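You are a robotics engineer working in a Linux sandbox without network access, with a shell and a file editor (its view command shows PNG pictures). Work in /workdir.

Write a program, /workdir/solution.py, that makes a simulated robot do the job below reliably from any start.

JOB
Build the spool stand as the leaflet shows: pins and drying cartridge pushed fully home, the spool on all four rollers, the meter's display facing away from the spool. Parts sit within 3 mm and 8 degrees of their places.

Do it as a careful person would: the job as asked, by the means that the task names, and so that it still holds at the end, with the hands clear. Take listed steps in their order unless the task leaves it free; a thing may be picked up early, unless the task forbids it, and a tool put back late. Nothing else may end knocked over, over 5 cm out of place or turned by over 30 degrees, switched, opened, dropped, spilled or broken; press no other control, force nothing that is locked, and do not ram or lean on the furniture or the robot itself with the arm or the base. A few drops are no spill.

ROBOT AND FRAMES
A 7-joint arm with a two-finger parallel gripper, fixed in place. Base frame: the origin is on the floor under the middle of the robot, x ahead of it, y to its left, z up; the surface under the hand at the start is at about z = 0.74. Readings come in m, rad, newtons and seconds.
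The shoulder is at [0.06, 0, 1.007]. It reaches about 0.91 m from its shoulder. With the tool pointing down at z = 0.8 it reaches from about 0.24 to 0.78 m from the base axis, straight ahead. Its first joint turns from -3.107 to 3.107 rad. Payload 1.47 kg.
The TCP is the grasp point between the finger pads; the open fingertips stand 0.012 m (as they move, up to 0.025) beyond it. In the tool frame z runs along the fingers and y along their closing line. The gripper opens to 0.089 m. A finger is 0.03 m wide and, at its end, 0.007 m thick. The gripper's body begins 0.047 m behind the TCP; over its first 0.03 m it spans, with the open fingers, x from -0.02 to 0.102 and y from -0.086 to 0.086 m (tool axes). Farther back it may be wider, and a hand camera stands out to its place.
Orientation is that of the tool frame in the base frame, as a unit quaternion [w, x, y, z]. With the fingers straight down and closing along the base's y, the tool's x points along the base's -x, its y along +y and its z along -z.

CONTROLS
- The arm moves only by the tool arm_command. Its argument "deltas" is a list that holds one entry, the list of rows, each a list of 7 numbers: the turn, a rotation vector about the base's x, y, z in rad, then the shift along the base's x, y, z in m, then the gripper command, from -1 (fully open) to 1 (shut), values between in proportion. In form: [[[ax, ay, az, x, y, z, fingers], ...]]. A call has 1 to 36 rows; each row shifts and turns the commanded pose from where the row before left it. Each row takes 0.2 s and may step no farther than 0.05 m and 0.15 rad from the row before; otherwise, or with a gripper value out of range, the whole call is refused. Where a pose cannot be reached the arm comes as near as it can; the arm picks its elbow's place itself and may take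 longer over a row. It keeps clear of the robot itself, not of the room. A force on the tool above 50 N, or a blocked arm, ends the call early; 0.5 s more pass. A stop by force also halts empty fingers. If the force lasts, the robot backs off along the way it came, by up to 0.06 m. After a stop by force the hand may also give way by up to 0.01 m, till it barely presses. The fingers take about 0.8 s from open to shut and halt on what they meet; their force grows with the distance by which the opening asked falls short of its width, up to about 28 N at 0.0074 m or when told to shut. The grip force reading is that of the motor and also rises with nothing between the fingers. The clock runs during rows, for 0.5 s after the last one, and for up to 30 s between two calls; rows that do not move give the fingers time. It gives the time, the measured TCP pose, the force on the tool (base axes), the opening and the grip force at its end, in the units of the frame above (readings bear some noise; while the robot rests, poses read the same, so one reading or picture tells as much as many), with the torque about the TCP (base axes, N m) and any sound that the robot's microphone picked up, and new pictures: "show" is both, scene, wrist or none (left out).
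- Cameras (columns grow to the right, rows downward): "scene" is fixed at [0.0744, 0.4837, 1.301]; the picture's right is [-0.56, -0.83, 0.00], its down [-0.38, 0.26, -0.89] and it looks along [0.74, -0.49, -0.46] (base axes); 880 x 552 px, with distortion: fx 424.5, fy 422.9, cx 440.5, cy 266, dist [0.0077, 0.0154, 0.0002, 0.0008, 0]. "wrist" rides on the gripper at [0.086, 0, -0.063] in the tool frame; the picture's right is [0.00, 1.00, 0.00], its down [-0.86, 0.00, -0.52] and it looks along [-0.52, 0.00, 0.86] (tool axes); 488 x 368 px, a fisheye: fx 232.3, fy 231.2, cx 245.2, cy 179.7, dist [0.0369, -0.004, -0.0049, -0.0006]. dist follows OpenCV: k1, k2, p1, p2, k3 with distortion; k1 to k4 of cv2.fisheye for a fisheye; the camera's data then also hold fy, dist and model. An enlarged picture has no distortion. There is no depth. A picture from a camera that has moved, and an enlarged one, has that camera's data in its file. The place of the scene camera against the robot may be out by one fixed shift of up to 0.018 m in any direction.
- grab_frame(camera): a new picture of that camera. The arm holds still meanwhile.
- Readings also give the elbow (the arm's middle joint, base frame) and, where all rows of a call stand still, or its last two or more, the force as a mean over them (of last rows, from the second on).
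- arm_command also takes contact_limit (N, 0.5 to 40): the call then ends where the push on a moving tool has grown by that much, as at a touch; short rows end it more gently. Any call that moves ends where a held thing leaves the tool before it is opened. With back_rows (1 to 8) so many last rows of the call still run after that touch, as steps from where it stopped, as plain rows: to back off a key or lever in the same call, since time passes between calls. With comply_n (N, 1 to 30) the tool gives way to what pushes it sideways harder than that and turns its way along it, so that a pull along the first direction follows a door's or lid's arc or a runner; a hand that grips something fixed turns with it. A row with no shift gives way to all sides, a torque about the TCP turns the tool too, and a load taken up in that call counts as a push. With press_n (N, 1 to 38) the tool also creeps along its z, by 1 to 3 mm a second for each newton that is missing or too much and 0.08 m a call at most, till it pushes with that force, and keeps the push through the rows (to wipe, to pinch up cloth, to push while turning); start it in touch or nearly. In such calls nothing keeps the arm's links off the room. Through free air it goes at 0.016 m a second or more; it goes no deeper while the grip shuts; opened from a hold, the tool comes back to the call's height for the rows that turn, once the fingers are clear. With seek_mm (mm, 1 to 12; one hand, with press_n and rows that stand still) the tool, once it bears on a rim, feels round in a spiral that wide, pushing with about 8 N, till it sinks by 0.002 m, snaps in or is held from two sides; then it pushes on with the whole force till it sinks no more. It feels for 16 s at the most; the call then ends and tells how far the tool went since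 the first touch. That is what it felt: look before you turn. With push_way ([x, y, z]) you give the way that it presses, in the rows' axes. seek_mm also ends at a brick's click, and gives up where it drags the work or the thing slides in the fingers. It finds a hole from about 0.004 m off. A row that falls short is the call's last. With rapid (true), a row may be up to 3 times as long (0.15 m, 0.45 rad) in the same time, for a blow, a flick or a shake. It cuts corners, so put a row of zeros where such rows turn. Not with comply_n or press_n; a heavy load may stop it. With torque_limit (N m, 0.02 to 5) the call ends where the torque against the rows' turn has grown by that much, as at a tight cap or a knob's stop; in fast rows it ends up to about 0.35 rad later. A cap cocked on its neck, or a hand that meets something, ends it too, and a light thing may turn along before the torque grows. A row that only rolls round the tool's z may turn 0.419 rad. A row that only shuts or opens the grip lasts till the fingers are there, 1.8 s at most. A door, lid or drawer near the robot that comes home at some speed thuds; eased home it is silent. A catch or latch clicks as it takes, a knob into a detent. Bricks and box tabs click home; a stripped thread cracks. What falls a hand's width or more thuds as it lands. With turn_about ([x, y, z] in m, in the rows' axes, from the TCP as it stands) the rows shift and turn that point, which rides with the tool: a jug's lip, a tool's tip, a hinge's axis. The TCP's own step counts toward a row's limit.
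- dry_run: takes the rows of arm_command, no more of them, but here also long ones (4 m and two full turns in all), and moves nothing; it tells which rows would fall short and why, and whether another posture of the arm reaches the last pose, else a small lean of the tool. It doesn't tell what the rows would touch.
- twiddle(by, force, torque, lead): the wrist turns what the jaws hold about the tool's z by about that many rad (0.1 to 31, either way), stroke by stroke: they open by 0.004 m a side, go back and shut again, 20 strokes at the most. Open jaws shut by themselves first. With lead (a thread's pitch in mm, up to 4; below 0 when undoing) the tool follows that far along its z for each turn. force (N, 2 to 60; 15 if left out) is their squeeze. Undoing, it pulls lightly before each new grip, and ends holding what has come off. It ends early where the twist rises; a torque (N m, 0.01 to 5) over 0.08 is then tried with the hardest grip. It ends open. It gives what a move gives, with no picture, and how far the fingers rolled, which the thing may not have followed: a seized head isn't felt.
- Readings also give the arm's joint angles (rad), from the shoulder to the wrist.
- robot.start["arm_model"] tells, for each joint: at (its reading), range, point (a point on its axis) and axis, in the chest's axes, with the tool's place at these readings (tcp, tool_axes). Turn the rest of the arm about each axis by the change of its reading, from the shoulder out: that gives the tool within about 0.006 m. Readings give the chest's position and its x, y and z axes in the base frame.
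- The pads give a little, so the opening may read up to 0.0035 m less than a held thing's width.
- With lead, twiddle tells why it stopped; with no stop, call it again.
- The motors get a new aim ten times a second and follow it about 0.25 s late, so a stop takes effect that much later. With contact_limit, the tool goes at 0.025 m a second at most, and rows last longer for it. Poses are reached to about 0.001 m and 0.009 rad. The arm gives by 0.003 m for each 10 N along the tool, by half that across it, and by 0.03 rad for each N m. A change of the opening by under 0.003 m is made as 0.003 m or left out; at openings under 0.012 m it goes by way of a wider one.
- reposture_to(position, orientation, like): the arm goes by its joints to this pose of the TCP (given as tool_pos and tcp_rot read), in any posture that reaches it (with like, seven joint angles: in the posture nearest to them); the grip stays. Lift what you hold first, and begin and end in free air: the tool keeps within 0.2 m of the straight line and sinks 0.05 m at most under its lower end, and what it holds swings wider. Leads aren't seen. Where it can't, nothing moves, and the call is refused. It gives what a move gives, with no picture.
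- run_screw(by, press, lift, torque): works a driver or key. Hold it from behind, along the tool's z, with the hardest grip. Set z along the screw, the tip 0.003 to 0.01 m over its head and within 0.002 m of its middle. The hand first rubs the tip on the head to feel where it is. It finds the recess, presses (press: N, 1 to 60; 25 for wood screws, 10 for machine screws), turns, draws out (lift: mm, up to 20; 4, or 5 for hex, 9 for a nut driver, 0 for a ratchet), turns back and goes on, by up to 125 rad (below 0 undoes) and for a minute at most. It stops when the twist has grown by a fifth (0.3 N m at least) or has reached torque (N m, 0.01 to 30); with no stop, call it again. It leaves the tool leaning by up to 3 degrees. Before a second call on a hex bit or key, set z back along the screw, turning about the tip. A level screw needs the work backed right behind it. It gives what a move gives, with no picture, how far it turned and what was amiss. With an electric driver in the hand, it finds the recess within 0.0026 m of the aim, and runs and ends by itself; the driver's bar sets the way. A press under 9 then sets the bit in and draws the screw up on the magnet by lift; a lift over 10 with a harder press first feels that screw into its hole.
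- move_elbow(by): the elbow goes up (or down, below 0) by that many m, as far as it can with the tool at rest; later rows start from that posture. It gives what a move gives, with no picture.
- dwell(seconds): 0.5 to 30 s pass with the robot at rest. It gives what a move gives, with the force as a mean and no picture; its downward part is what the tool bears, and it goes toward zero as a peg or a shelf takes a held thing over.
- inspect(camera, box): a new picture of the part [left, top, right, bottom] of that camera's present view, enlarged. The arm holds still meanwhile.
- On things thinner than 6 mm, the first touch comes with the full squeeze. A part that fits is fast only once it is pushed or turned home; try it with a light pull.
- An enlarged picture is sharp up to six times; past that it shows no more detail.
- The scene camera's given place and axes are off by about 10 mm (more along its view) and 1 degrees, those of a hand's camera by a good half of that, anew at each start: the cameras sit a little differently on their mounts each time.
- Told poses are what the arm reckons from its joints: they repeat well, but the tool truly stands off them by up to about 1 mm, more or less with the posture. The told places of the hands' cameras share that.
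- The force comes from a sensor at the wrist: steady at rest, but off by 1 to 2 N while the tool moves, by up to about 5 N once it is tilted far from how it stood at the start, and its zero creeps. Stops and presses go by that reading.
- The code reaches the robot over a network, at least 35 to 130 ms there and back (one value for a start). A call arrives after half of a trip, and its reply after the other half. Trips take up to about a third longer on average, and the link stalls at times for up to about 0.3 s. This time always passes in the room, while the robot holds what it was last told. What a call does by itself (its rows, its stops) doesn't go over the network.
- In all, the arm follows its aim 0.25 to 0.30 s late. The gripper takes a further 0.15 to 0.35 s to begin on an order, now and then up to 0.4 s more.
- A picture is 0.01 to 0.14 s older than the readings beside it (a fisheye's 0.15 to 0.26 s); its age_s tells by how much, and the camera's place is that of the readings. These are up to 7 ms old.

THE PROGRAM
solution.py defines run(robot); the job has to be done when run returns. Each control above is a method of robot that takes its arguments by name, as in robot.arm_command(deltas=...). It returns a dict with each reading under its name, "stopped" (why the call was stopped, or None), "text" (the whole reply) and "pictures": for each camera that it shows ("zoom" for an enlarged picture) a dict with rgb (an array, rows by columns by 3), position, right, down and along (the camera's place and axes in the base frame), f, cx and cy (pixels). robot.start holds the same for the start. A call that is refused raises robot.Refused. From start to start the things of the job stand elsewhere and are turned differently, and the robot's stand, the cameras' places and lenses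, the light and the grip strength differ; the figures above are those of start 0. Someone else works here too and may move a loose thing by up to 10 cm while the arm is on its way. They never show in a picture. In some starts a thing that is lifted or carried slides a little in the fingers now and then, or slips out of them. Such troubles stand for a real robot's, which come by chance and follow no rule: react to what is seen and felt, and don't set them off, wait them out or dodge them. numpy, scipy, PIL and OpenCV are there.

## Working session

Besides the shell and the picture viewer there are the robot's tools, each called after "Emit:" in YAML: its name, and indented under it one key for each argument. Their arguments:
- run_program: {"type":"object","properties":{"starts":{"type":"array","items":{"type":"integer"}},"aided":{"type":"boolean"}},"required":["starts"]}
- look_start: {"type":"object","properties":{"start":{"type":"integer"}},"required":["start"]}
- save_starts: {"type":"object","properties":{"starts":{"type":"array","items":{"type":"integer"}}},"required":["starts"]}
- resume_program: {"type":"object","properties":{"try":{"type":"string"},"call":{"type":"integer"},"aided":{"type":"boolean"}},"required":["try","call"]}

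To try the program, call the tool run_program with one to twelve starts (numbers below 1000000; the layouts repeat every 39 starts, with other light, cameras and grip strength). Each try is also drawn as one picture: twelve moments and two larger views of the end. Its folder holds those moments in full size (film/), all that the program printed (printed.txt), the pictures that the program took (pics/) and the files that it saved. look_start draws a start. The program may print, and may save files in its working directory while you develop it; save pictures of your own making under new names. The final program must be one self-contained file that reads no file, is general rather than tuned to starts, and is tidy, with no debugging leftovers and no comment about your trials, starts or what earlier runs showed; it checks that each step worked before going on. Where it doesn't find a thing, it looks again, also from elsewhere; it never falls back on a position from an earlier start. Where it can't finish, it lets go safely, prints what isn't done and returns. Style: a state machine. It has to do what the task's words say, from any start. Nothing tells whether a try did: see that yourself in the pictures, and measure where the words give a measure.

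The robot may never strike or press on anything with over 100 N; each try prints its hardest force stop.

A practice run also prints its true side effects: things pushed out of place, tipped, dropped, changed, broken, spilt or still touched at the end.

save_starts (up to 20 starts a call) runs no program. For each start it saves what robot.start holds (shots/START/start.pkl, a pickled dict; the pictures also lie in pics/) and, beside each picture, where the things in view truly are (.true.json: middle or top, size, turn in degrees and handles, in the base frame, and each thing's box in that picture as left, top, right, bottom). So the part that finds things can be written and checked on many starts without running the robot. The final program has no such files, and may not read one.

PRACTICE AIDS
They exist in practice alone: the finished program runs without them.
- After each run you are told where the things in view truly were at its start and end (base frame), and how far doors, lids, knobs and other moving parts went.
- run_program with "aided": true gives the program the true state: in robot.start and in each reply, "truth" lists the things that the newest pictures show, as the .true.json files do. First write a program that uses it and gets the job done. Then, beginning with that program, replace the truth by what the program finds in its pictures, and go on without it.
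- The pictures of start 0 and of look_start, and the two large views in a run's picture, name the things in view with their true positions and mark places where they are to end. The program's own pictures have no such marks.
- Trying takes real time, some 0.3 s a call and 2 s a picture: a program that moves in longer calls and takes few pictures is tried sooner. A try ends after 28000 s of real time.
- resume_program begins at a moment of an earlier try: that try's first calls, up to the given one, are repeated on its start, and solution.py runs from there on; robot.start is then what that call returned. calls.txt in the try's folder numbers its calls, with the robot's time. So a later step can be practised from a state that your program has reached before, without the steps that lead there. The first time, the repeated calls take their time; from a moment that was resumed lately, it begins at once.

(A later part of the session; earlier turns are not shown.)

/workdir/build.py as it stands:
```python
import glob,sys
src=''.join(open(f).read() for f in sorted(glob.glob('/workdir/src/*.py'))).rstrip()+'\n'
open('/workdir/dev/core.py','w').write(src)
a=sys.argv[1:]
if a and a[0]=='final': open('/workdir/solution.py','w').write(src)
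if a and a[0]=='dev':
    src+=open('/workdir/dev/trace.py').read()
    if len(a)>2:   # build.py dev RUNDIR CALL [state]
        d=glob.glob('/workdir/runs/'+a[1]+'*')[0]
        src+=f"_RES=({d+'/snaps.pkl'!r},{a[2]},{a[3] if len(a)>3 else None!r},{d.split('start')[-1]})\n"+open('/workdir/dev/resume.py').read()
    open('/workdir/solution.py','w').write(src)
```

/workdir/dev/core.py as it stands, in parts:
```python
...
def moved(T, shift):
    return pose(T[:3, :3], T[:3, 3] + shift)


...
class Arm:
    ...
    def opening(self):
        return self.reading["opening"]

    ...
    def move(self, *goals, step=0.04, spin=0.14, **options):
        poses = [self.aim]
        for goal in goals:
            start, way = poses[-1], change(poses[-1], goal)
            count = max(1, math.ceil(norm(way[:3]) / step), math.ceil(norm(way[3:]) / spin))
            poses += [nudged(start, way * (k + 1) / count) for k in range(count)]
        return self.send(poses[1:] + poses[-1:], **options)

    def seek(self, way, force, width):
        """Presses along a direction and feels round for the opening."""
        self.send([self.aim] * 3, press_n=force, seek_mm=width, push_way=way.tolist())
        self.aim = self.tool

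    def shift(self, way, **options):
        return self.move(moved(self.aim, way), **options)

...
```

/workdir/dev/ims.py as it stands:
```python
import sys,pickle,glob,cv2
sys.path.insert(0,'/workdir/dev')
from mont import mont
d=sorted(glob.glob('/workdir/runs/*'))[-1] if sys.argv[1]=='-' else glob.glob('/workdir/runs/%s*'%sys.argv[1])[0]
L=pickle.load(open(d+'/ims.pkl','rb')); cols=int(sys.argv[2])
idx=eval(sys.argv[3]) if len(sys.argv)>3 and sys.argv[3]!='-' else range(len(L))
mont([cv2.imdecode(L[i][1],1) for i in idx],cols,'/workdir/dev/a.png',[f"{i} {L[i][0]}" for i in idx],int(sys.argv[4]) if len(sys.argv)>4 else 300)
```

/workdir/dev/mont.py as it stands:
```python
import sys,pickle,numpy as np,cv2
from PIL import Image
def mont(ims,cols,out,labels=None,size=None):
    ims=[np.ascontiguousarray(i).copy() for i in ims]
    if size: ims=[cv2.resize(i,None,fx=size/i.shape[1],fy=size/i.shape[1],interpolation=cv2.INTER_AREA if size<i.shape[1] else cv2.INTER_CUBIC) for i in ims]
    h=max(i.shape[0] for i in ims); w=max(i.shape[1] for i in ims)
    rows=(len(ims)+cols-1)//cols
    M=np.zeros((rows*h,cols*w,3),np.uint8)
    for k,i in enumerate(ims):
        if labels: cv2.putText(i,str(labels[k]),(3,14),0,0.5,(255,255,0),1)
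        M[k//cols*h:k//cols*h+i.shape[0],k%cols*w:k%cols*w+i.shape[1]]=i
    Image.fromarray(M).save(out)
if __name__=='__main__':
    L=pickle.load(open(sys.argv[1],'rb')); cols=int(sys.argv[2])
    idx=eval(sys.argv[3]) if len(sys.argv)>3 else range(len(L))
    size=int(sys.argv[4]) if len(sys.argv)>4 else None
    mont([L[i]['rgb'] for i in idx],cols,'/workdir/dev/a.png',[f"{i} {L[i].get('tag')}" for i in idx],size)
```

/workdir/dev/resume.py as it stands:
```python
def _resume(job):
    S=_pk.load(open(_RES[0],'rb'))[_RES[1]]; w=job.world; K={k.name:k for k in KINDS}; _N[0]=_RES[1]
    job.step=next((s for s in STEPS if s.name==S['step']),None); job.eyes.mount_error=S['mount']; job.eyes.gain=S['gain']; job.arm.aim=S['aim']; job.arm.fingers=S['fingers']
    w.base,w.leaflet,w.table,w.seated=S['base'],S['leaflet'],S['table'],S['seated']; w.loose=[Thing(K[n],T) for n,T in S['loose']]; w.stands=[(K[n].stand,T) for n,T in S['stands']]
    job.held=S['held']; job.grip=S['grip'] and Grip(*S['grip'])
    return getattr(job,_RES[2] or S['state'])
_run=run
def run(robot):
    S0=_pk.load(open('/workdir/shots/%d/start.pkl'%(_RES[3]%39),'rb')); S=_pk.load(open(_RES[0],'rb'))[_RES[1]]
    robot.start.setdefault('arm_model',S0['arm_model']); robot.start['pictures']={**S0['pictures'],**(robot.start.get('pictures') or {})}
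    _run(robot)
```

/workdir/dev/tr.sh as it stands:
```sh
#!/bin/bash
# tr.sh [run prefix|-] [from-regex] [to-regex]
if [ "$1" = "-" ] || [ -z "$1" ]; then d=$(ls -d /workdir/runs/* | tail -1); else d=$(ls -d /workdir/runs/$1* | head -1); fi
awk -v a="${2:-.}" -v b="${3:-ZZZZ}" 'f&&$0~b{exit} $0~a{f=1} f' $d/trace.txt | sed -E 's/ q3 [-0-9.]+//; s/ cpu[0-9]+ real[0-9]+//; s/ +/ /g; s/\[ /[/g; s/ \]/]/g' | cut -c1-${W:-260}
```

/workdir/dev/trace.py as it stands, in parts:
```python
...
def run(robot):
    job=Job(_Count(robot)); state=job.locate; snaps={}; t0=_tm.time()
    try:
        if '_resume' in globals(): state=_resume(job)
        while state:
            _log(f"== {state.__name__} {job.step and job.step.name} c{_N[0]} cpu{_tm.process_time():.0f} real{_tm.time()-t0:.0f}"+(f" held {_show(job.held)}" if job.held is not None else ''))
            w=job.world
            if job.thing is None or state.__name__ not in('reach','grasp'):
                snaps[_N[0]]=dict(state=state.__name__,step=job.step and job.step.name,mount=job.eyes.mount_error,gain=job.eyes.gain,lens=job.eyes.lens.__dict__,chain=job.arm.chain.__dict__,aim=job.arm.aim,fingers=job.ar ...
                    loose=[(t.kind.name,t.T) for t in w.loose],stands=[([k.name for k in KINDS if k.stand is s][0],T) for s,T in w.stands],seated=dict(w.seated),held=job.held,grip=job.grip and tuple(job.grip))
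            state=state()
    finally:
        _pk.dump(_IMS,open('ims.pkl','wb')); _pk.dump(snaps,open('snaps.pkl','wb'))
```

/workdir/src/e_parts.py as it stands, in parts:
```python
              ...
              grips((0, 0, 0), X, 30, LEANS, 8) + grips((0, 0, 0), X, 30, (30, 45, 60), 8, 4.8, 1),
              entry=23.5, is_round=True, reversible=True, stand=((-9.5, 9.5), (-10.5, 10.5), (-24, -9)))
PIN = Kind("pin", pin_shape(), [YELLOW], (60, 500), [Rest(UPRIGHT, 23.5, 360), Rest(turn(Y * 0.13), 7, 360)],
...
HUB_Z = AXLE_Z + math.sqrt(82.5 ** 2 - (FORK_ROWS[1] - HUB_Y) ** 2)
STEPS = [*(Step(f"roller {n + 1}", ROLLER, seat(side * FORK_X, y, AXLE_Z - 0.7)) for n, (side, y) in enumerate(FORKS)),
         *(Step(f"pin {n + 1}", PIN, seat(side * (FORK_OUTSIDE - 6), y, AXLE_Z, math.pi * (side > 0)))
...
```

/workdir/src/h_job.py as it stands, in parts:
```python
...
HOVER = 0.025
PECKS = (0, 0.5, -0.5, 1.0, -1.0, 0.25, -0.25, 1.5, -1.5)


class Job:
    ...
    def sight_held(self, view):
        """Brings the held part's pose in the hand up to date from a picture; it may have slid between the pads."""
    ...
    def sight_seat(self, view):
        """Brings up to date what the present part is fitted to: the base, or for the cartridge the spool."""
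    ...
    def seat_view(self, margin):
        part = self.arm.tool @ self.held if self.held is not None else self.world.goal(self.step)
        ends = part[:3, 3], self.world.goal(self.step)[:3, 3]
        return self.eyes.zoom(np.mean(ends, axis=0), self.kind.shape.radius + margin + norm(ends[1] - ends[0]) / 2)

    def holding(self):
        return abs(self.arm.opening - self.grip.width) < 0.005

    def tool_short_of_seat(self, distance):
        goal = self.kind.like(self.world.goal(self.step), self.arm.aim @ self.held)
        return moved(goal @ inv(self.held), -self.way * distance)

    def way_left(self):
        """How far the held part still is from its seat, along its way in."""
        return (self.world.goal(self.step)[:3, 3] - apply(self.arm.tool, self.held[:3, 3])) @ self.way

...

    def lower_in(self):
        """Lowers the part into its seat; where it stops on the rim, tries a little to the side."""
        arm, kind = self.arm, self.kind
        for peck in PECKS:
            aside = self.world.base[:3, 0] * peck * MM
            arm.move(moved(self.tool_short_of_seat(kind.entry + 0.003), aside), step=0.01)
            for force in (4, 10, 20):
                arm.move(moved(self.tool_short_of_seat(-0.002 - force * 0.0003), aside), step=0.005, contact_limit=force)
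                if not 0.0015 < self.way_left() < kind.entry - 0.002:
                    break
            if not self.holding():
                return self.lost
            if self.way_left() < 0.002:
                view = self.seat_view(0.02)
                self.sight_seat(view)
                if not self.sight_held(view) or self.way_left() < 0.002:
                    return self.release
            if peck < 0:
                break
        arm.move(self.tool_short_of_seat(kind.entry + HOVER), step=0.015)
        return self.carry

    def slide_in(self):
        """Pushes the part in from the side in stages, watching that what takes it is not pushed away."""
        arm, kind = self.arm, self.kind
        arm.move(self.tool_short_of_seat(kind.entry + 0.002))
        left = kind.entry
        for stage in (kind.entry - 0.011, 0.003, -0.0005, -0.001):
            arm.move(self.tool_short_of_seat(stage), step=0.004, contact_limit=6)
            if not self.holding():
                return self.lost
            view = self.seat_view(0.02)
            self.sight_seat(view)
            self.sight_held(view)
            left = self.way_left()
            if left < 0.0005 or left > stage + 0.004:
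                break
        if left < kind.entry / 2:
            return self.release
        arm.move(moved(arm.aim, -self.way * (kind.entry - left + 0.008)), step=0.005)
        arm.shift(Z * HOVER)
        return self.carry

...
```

```bash
cd /workdir && python3 - <<'E'
p='src/h_job.py'; s=open(p).read()
old=s[s.index("    def lower_in(self):"):s.index("    def slide_in(self):")]
new='''    def lower_in(self):
        """Lowers the part into its seat; where it stops on the rim, feels round for the opening."""
        arm, kind = self.arm, self.kind
        arm.move(self.tool_short_of_seat(kind.entry + 0.002), step=0.002)
        if not arm.move(self.tool_short_of_seat(kind.entry - 0.003), step=0.001, contact_limit=2):
            arm.seek(-Z, 6, 3)
        for force in (3, 10, 20):
            if 0.001 < self.way_left() < kind.entry - 0.002:
                arm.move(moved(arm.aim, -Z * max(0, self.way_left() - 0.003)),
                         moved(arm.aim, -Z * (self.way_left() + 0.002 + force * 0.0003)), step=0.002, contact_limit=force)
        if not self.holding():
            return self.lost
        view = self.seat_view(0.02)
        self.sight_seat(view)
        self.sight_held(view)
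        if self.way_left() < 0.0025:
            return self.release
        arm.shift(Z * (kind.entry + HOVER - self.way_left()), step=0.01)
        return self.carry

'''
s=s.replace(old,new).replace("PECKS = (0, 0.5, -0.5, 1.0, -1.0, 0.25, -0.25, 1.5, -1.5)\n","")
open(p,'w').write(s)
p='src/e_parts.py'; s=open(p).read()
s=s.replace("AXLE_Z - 0.7","AXLE_Z - 1.3").replace("entry=23.5","entry=24.5")
open(p,'w').write(s)
p='dev/resume.py'; s=open(p).read()
s=s.replace("job.arm.aim=S['aim']","job.arm.aim=S['aim'] if 'v2' in S else job.arm.tool")
open(p,'w').write(s)
p='dev/trace.py'; s=open(p).read()
s=s.replace("dict(state=state.__name__,","dict(v2=1,state=state.__name__,")
open(p,'w').write(s)
E
python3 build.py dev 016 279
```

```text
(no output)
```

Emit:
resume_program:
  try: "016_start0"
  call: 279

```text
start 0: the program ran to its end; ended at 656 s after 120 calls; force stops 0; side effects: none; picture: runs/019_start0/film.png
truly, at the start (base frame, m): roller stand base middle [0.468, -0.073, 0.766], turned -93.0 degrees; orange roller middle [0.33, 0.058, 0.764], turned 1.0 degrees; yellow axle pin middle [0.329, 0.127, 0.764], turned 91.0 degrees; orange roller middle [0.386, 0.058, 0.764], turned 1.0 degrees; yellow axle pin middle [0.385, 0.127, 0.764], turned 91.0 degrees; orange roller middle [0.331, -0.196, 0.764], turned 2.0 degrees; yellow axle pin middle [0.333, -0.265, 0.764], turned 92.0 degrees; orange roller middle [0.387, -0.194, 0.764], turned 2.0 degrees; yellow axle pin middle [0.389, -0.263, 0.764], turned 92.0 degrees; small red spool middle [0.6, 0.188, 0.828], turned -91.0 degrees; white drying cartridge middle [0.505, -0.227, 0.776], turned 73.0 degrees; green filament guide middle [0.441, -0.385, 0.782], turned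 -79.0 degrees; damp meter middle [0.6, -0.402, 0.756], turned -148.0 degrees; roller holder middle [0.358, 0.098, 0.751], turned -89.0 degrees; cartridge rest middle [0.506, -0.223, 0.748], turned -107.0 degrees; spool chock middle [0.6, 0.188, 0.756], turned -88.0 degrees
truly, at the end (base frame, m): roller stand base middle [0.468, -0.078, 0.766], turned -96.0 degrees; orange roller middle [0.498, -0.08, 0.758], turned 43.0 degrees; yellow axle pin middle [0.329, 0.127, 0.764], turned 148.0 degrees; orange roller middle [0.455, -0.056, 0.783], turned 174.0 degrees; yellow axle pin middle [0.385, 0.128, 0.764], turned 139.0 degrees; orange roller middle [0.331, -0.196, 0.764], turned 2.0 degrees; yellow axle pin middle [0.333, -0.265, 0.764], turned 89.0 degrees; orange roller middle [0.451, -0.097, 0.783], turned -6.0 degrees; yellow axle pin middle [0.389, -0.263, 0.764], turned 95.0 degrees; small red spool middle [0.6, 0.188, 0.828], turned -91.0 degrees; white drying cartridge middle [0.505, -0.227, 0.776], turned 73.0 degrees; green filament guide middle [0.395, -0.04, 0.789], turned -96.0 degrees; damp meter middle [0.6, -0.402, 0.756], turned -148.0 degrees
Fitted: guide, 1.5 mm and 1.6 degrees off.
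Not done: meter, spool, cartridge.
```

```bash
cd /workdir && W=230 dev/tr.sh | head -130
```

```text
== choose pin 4 c279
== reach guide c279
 c280 t439 1 [541.5 -117.3 873.8] e [0. 0. -0.1] 0 F [-0.6, -0.3, -0.6] w24.0 q7 1.3 
 c281 t442 11 [438.4 -386. 873.4] e [-0.4 -0.6 -0.5] 2 F [-0.3, -0.1, -0.2] w24.0 q7 0.5 
 c282 t444 2 [438.4 -385.7 864.1] e [-0.4 -0.3 -0.5] 2 F [-0.4, -0.4, -0.4] w24.0 q7 0.5 
 #0 reach guide [441.4 -383.7 779.7] [-0.1 -2. 101.2] d [3.3 -0. 2.3 16. -3.7 75.6] m0.97 s0.64 c0.89 seen1.00 = 1.09
== grasp guide c283
 c284 t447 6 [441.5 -385. 817.] e [0. -0. 0.1] 5 F [-0.6, -0.3, -0.3] w24.0 q7 0.5 
 c285 t448 1 [441.6 -385. 817.1] e [0.1 -0. 0.2] 5 F [-0.5, -0.4, -0.2] w12.0 q7 0.5 
 c286 t450 6 [441.4 -385.2 856.3] e [-0.1 -0.2 -0.6] 5 F [-0.6, -0.5, -0.6] w12.0 q7 0.5 
== carry guide c286 held [0. 0. 37.2] [180. 0. 180.]
 c287 t453 12 [398.5 -39.8 861.8] e [-0.3 -0.8 -0.6] 4 F [-0.8, -0.5, -0.4] w12.0 q7 1.4 
 #1 sight_held guide [398.6 -40.2 824.5] [0.2 1.8 89.7] d [-0.1 -0.4 -0.1 -29.9 6.6 -3.9] m1.31 s0.93 c0.48 seen0.68 = 1.17
 #2 sight_base base [470. -76.7 740.1] [-0. -0. -93.1] d [-5.8 -7.6 0.1 -0.2 0.3 -17.7] m0.48 s0.42 c0.68 seen0.56 = 0.76
== survey guide c288 held [0.4 0.1 37.3] [-179.6 -1.7 -179.8]
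 c289 t459 26 [405.6 150.4 1100.] e [-0. -0.2 -0.1] 6 F [-0.6, -0.8, 0.0] w12.0 q7 0.1 
 c291 t462 9 [428.2 -62.8 1099.5] e [-0. -0.5 -0.6] 4 F [0.0, -0.7, -0.6] w12.0 q7 0.1 
 c293 t465 9 [345.4 -260.3 1099.8] e [-0.5 -0.4 -0.3] 2 F [-0.1, -1.0, -1.3] w12.0 q7 0.2 
 leaflet [730. 50. 740.] [0. 0. -92.]
 #6 find_base base [468.7 -78.7 739.4] [0. 0. -95.4] d [5.2 9.6 -0.6 0.8 -0.6 10.6] m1.41 s0.72 c0.97 seen1.00 = 1.20
== carry guide c295 held [0.4 0.1 37.3] [-179.6 -1.7 -179.8]
 c296 t472 14 [395. -41.8 1099.4] e [0.4 0.5 -0.4] 8 F [-0.4, -0.4, -0.7] w12.0 q7 1.4 
 c297 t482 7 [394.7 -41.7 862.7] e [0.1 0.6 -0.1] 7 F [-0.5, -0.2, -0.7] w12.0 q7 1.4 
 #7 sight_held guide [395.1 -40.7 824.1] [0.2 1.8 84.6] d [0.4 0.5 -1.3 -25.1 1.3 0.9] m1.03 s0.87 c0.57 seen0.72 = 1.15
 #8 sight_base base [469.2 -77.5 739.9] [0.1 -0. -95.5] d [0.5 1.2 -0.1 -0.4 -1. -1.9] m1.60 s0.87 c0.99 seen0.52 = 1.37
== align guide c298 held [-0.1 -0.3 38.7] [-179.7 -3.2 -179.8]
 c299 t484 3 [394.5 -42.2 844.1] e [-0.1 0.3 0.2] 8 F [-0.4, -0.3, -0.6] w12.0 q7 1.4 
 #9 sight_held guide [394.9 -43.6 805.7] [0.3 1.8 85.2] d [-0.1 -3.3 0.2 -22.8 5.8 10.3] m1.26 s0.88 c0.43 seen0.73 = 1.10
 #10 sight_base base [469.3 -77.3 739.7] [0.1 -0.1 -95.5] d [0.1 0.2 -0.3 -1.3 -1.7 -35.] m0.72 s0.86 c0.94 seen0.26 = 1.33
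== lower_in guide c300 held [3.1 -0.4 38.3] [-179.4 -4.5 179.6]
 c301 t486 4 [394.4 -40.2 840.6] e [-0.2 -0.4 0.1] 7 F [-0.5, -0.1, -0.8] w12.0 q7 1.3 
 c302 t487 6 [394.9 -40. 837.8] e [0.3 -0.2 -0.] 7 F [-0.5, -0.3, -0.4] w12.0 q7 1.3 STOP
 c303 t492 3 [394.6 -42.1 826.7] e [0. -2.3 -11.1] 11 F [-0.8, -0.3, 0.3] w12.0 q7 1.3 STOP the tool went since the first touch: [-0.0011, -0.0021, -0.0114] stopped in row 3: it sank and bears again, or is held from two sides; the
 #11 sight_base base [469.1 -76.9 740.1] [0.1 -0.1 -95.6] d [-0.1 0.4 0.1 -1.3 -2. -1.3] m0.58 s0.89 c0.88 seen0.20 = 1.33
 #12 sight_held guide [395.3 -41.5 787.4] [0.3 1.5 84.5] d [-0.2 1.2 -0.8 -13.9 11.8 -2.7] m0.99 s0.93 c0.37 seen0.68 = 1.12
== release guide c304 held [2. -0.1 39.2] [-178.9 -5.3 179.7]
 c305 t494 1 [394.7 -42.1 826.7] e [0.1 0. 0.] 0 F [-0.6, -0.3, -0.3] w24.0 q7 1.3 
 c306 t496 6 [393.3 -45.6 876.4] e [-0.2 -0.2 -0.2] 0 F [-0.4, -0.2, -0.6] w24.0 q7 1.3 
== check guide c306
 #13 sight_base base [469.1 -77. 739.8] [0.1 -0. -95.6] d [-0.1 -0.1 -0.2 -0.5 -1.9 -0.3] m0.60 s0.93 c1.00 seen0.18 = 1.43
 #14 sight_part guide [395.6 -39.5 786.7] [0.2 -1.6 -95.9] d [0.3 0.1 -1.5 -28.1 0.8 -5.1] m1.23 s0.69 c0.60 seen0.87 = 0.99
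== choose guide c307
== survey meter c307
 c308 t502 27 [407.4 142.5 1100.4] e [0.2 -0.3 -0.2] 5 F [-0.2, -0.2, -0.3] w24.0 q7 -0.0 
 c310 t505 9 [426.4 -70.8 1100.3] e [0.6 -0.9 -0.3] 5 F [0.1, -0.6, -0.7] w24.0 q7 0.0 
 c312 t508 9 [340.7 -265.8 1100.] e [0.5 -0.3 -0.6] 3 F [-0.1, -1.1, -1.1] w24.0 q7 0.1 
 leaflet [730. 50. 740.] [0. 0. -90.]
 #18 find_base base [468.4 -78.2 739.3] [-0. -0. -95.6] d [3.9 11.4 -0.7 -0.5 0.3 -97.7] m0.78 s0.74 c0.93 seen1.00 = 1.21
== choose meter c314
== survey meter c314
 c315 t515 14 [407.4 143.3 1100.6] e [0.2 0.5 0.] 6 F [-0.3, -0.5, 0.3] w24.0 q7 -0.0 
 c317 t518 9 [425.3 -70.4 1100.6] e [-0.5 -0.5 0.] 6 F [0.1, -0.6, -0.3] w24.0 q7 0.0 
 c319 t520 9 [339.7 -265.6 1100.9] e [-0.5 -0.1 0.3] 6 F [0.1, -1.1, -0.6] w24.0 q7 0.1 
 leaflet [730. 50. 740.] [0. 0. -92.]
 #22 find_base base [468.3 -78.2 739.2] [0.1 0. -95.7] d [4. 11.1 -0.8 0. -1.7 4.7] m1.44 s0.75 c0.94 seen1.00 = 1.22
== choose meter c321
== survey meter c321
 c322 t528 18 [319.8 290.3 1100.9] e [0.3 0.2 0.1] 4 F [-0.3, 0.2, 0.0] w24.0 q7 -0.1 
 c325 t532 8 [413.8 121.7 1100.8] e [-0.1 -0.6 0.] 8 F [0.2, -0.2, 0.2] w24.0 q7 0.0 
 c327 t534 8 [425.3 -70.5 1101.] e [-0.5 -0.6 0.2] 10 F [0.6, -0.2, -0.2] w24.0 q7 0.1 
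 c329 t536 8 [352.4 -248. 1100.5] e [-0.6 0.2 -0.3] 8 F [0.1, -0.7, -0.7] w24.0 q7 0.1 
 c332 t540 8 [209.7 -377.2 1101.1] e [-0.3 -0.2 0.1] 6 F [-0.1, -0.9, -1.2] w24.0 q7 0.2 
 leaflet [730. 50. 740.] [0. 0. -92.]
 #28 find_base base [468.4 -78. 739.2] [0. 0. -95.8] d [2.9 10.2 -0.8 0.4 -0.9 109.] m0.76 s0.70 c0.96 seen1.00 = 1.18
== choose meter c334
== survey meter c334
 c335 t551 24 [319.2 290.8 1101.] e [-0.3 0.7 0.1] 7 F [-0.2, 0.0, 0.1] w24.0 q7 -0.0 
 c338 t554 8 [414.8 121.8 1101.1] e [0.9 -0.5 0.2] 2 F [-0.3, -0.2, -0.2] w24.0 q7 0.0 
 c340 t557 8 [426.1 -70.1 1100.6] e [0.3 -0.2 -0.3] 3 F [0.0, -0.5, -0.4] w24.0 q7 0.1 
 c342 t559 8 [353.4 -248.9 1101.] e [0.4 -0.7 0.1] 4 F [0.1, -0.9, -0.5] w24.0 q7 0.1 
 c345 t562 8 [209. -377.1 1100.5] e [-1. -0.1 -0.1] 3 F [0.2, -1.0, -0.9] w24.0 q7 0.2 
 leaflet [730. 50. 740.] [0. 0. -92.]
 #34 find_base base [468.9 -78.2 739.2] [-0.1 -0. -95.5] d [3. 10.4 -0.8 -0.2 1.2 -95.8] m0.86 s0.72 c0.95 seen1.00 = 1.19
== choose meter c347
== survey meter c347
 c348 t573 24 [319.5 290.2 1101.2] e [0. 0.1 0.6] 6 F [-0.1, 0.1, 0.3] w24.0 q7 -0.0 
 c350 t575 8 [414.7 121.6 1101.5] e [0.8 -0.7 0.9] 3 F [0.1, -0.4, -0.3] w24.0 q7 0.0 
 c352 t578 8 [426. -70.9 1101.5] e [0.2 -1. 0.9] 6 F [0.2, -0.7, -0.5] w24.0 q7 0.1 
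 c354 t580 8 [352.7 -248.8 1101.4] e [-0.3 -0.6 0.8] 8 F [0.4, -0.8, -0.8] w24.0 q7 0.1 
 c357 t583 8 [210.5 -376.8 1101.6] e [0.5 0.2 0.6] 4 F [0.5, -0.8, -1.2] w24.0 q7 0.2 
 c359 t586 2 [210.2 -377.6 1100.2] e [0.2 -0.6 -0.4] 5 F [0.4, -0.8, -1.0] w24.0 q7 0.0 
 leaflet [730. 50. 740.] [0. 0. -92.]
 #40 find_base base [468.4 -78.1 739.] [0.1 -0.1 -95.9] d [2.9 10.5 -1. -1.3 -1.8 107.] m0.76 s0.72 c0.96 seen1.00 = 1.19
== choose meter c360
== survey meter c360
 c361 t595 24 [318.6 289.8 1099.8] e [-0.9 -0.3 -0.8] 4 F [-0.1, -0.1, 0.2] w24.0 q7 -0.0 
 c363 t597 8 [413.7 121.7 1100.6] e [-0.2 -0.6 0.] 4 F [0.2, -0.1, 0.2] w24.0 q7 0.0 
 c365 t600 8 [425.5 -70.9 1100.] e [-0.3 -1. -0.6] 8 F [0.2, -0.5, -0.3] w24.0 q7 0.1 
 c367 t602 8 [352.3 -248.8 1100.4] e [-0.7 -0.6 -0.2] 3 F [0.2, -0.5, -0.7] w24.0 q7 0.1 
 c369 t604 2 [353.8 -248.5 1101.4] e [0.8 -0.3 0.8] 3 F [0.1, -0.7, -0.7] w24.0 q7 0.0 
 c371 t607 8 [209.8 -377.4 1101.] e [-0.2 -0.4 0.4] 9 F [-0.1, -0.9, -1.0] w24.0 q7 0.2 
 leaflet [730. 60. 740.] [0. 0. -92.]
 #46 find_base base [468.5 -78.4 739.2] [0.1 0.1 -95.7] d [2.9 10.3 -0.8 1. -1.4 5.2] m1.42 s0.71 c0.95 seen1.00 = 1.19
== choose meter c373
== survey meter c373
 c374 t617 24 [319.8 290.3 1100.8] e [0.3 0.2 0.2] 12 F [0.0, 0.3, 0.1] w24.0 q7 -0.0 
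 c376 t620 8 [414.3 121.5 1101.3] e [0.4 -0.8 0.7] 8 F [-0.1, -0.2, -0.1] w24.0 q7 0.0 
 c378 t622 8 [426.2 -70.5 1101.] e [0.4 -0.6 0.4] 8 F [0.1, -0.3, -0.3] w24.0 q7 0.1 
 c380 t624 8 [353.1 -248.5 1101.2] e [0.1 -0.3 0.6] 8 F [0.4, -0.6, -0.5] w24.0 q7 0.1 
 c383 t628 8 [209.6 -377.3 1101.1] e [-0.4 -0.3 0.3] 6 F [0.3, -1.1, -1.1] w24.0 q7 0.2 
 leaflet [730. 50. 740.] [0. 0. -90.]
 #52 find_base base [468.5 -78.3 739.3] [0. 0. -95.6] d [2.7 10.2 -0.7 0. -0.2 6.3] m1.42 s0.70 c0.96 seen1.00 = 1.18
== choose meter c385
== survey meter c385
 c386 t638 24 [319.9 290.6 1100.9] e [0.4 0.5 0.1] 9 F [-0.3, 0.0, 0.3] w24.0 q7 -0.0 
 c389 t642 8 [414.9 122. 1101.] e [1. -0.3 0.2] 9 F [0.1, 0.0, 0.0] w24.0 q7 0.0 
 c391 t644 8 [426.1 -70.3 1101.4] e [0.3 -0.4 0.6] 8 F [0.3, -0.2, -0.6] w24.0 q7 0.1 
 c393 t646 8 [353.3 -248.6 1101.] e [0.3 -0.4 0.2] 8 F [0.3, -0.7, -0.5] w24.0 q7 0.1 
 c396 t650 8 [209.3 -376.9 1100.8] e [-0.7 0.1 0.1] 6 F [0.5, -0.7, -1.2] w24.0 q7 0.2 
 leaflet [730. 50. 740.] [0. 0. -90.]
 #58 find_base base [468.6 -78.4 739.2] [0. 0. -95.7] d [3. 10.3 -0.8 0.2 -0.3 6.] m1.41 s0.69 c0.95 seen1.00 = 1.16
== choose meter c398
== survey meter c398
== give_up meter c398
== park meter c398
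 c399 t656 4 [209.6 -376.8 1181.4] e [0.1 0. 0.6] 0 F [0.1, -0.7, -1.1] w24.0 q7 0.0 
```

```bash
cd /workdir && python3 dev/ims.py 016 3 "[19,20,21,132,133,135]" 420 && cp dev/a.png dev/b.png && python3 dev/ims.py 019 3 "[9,12,14]" 420
```

```text
(no output)
```

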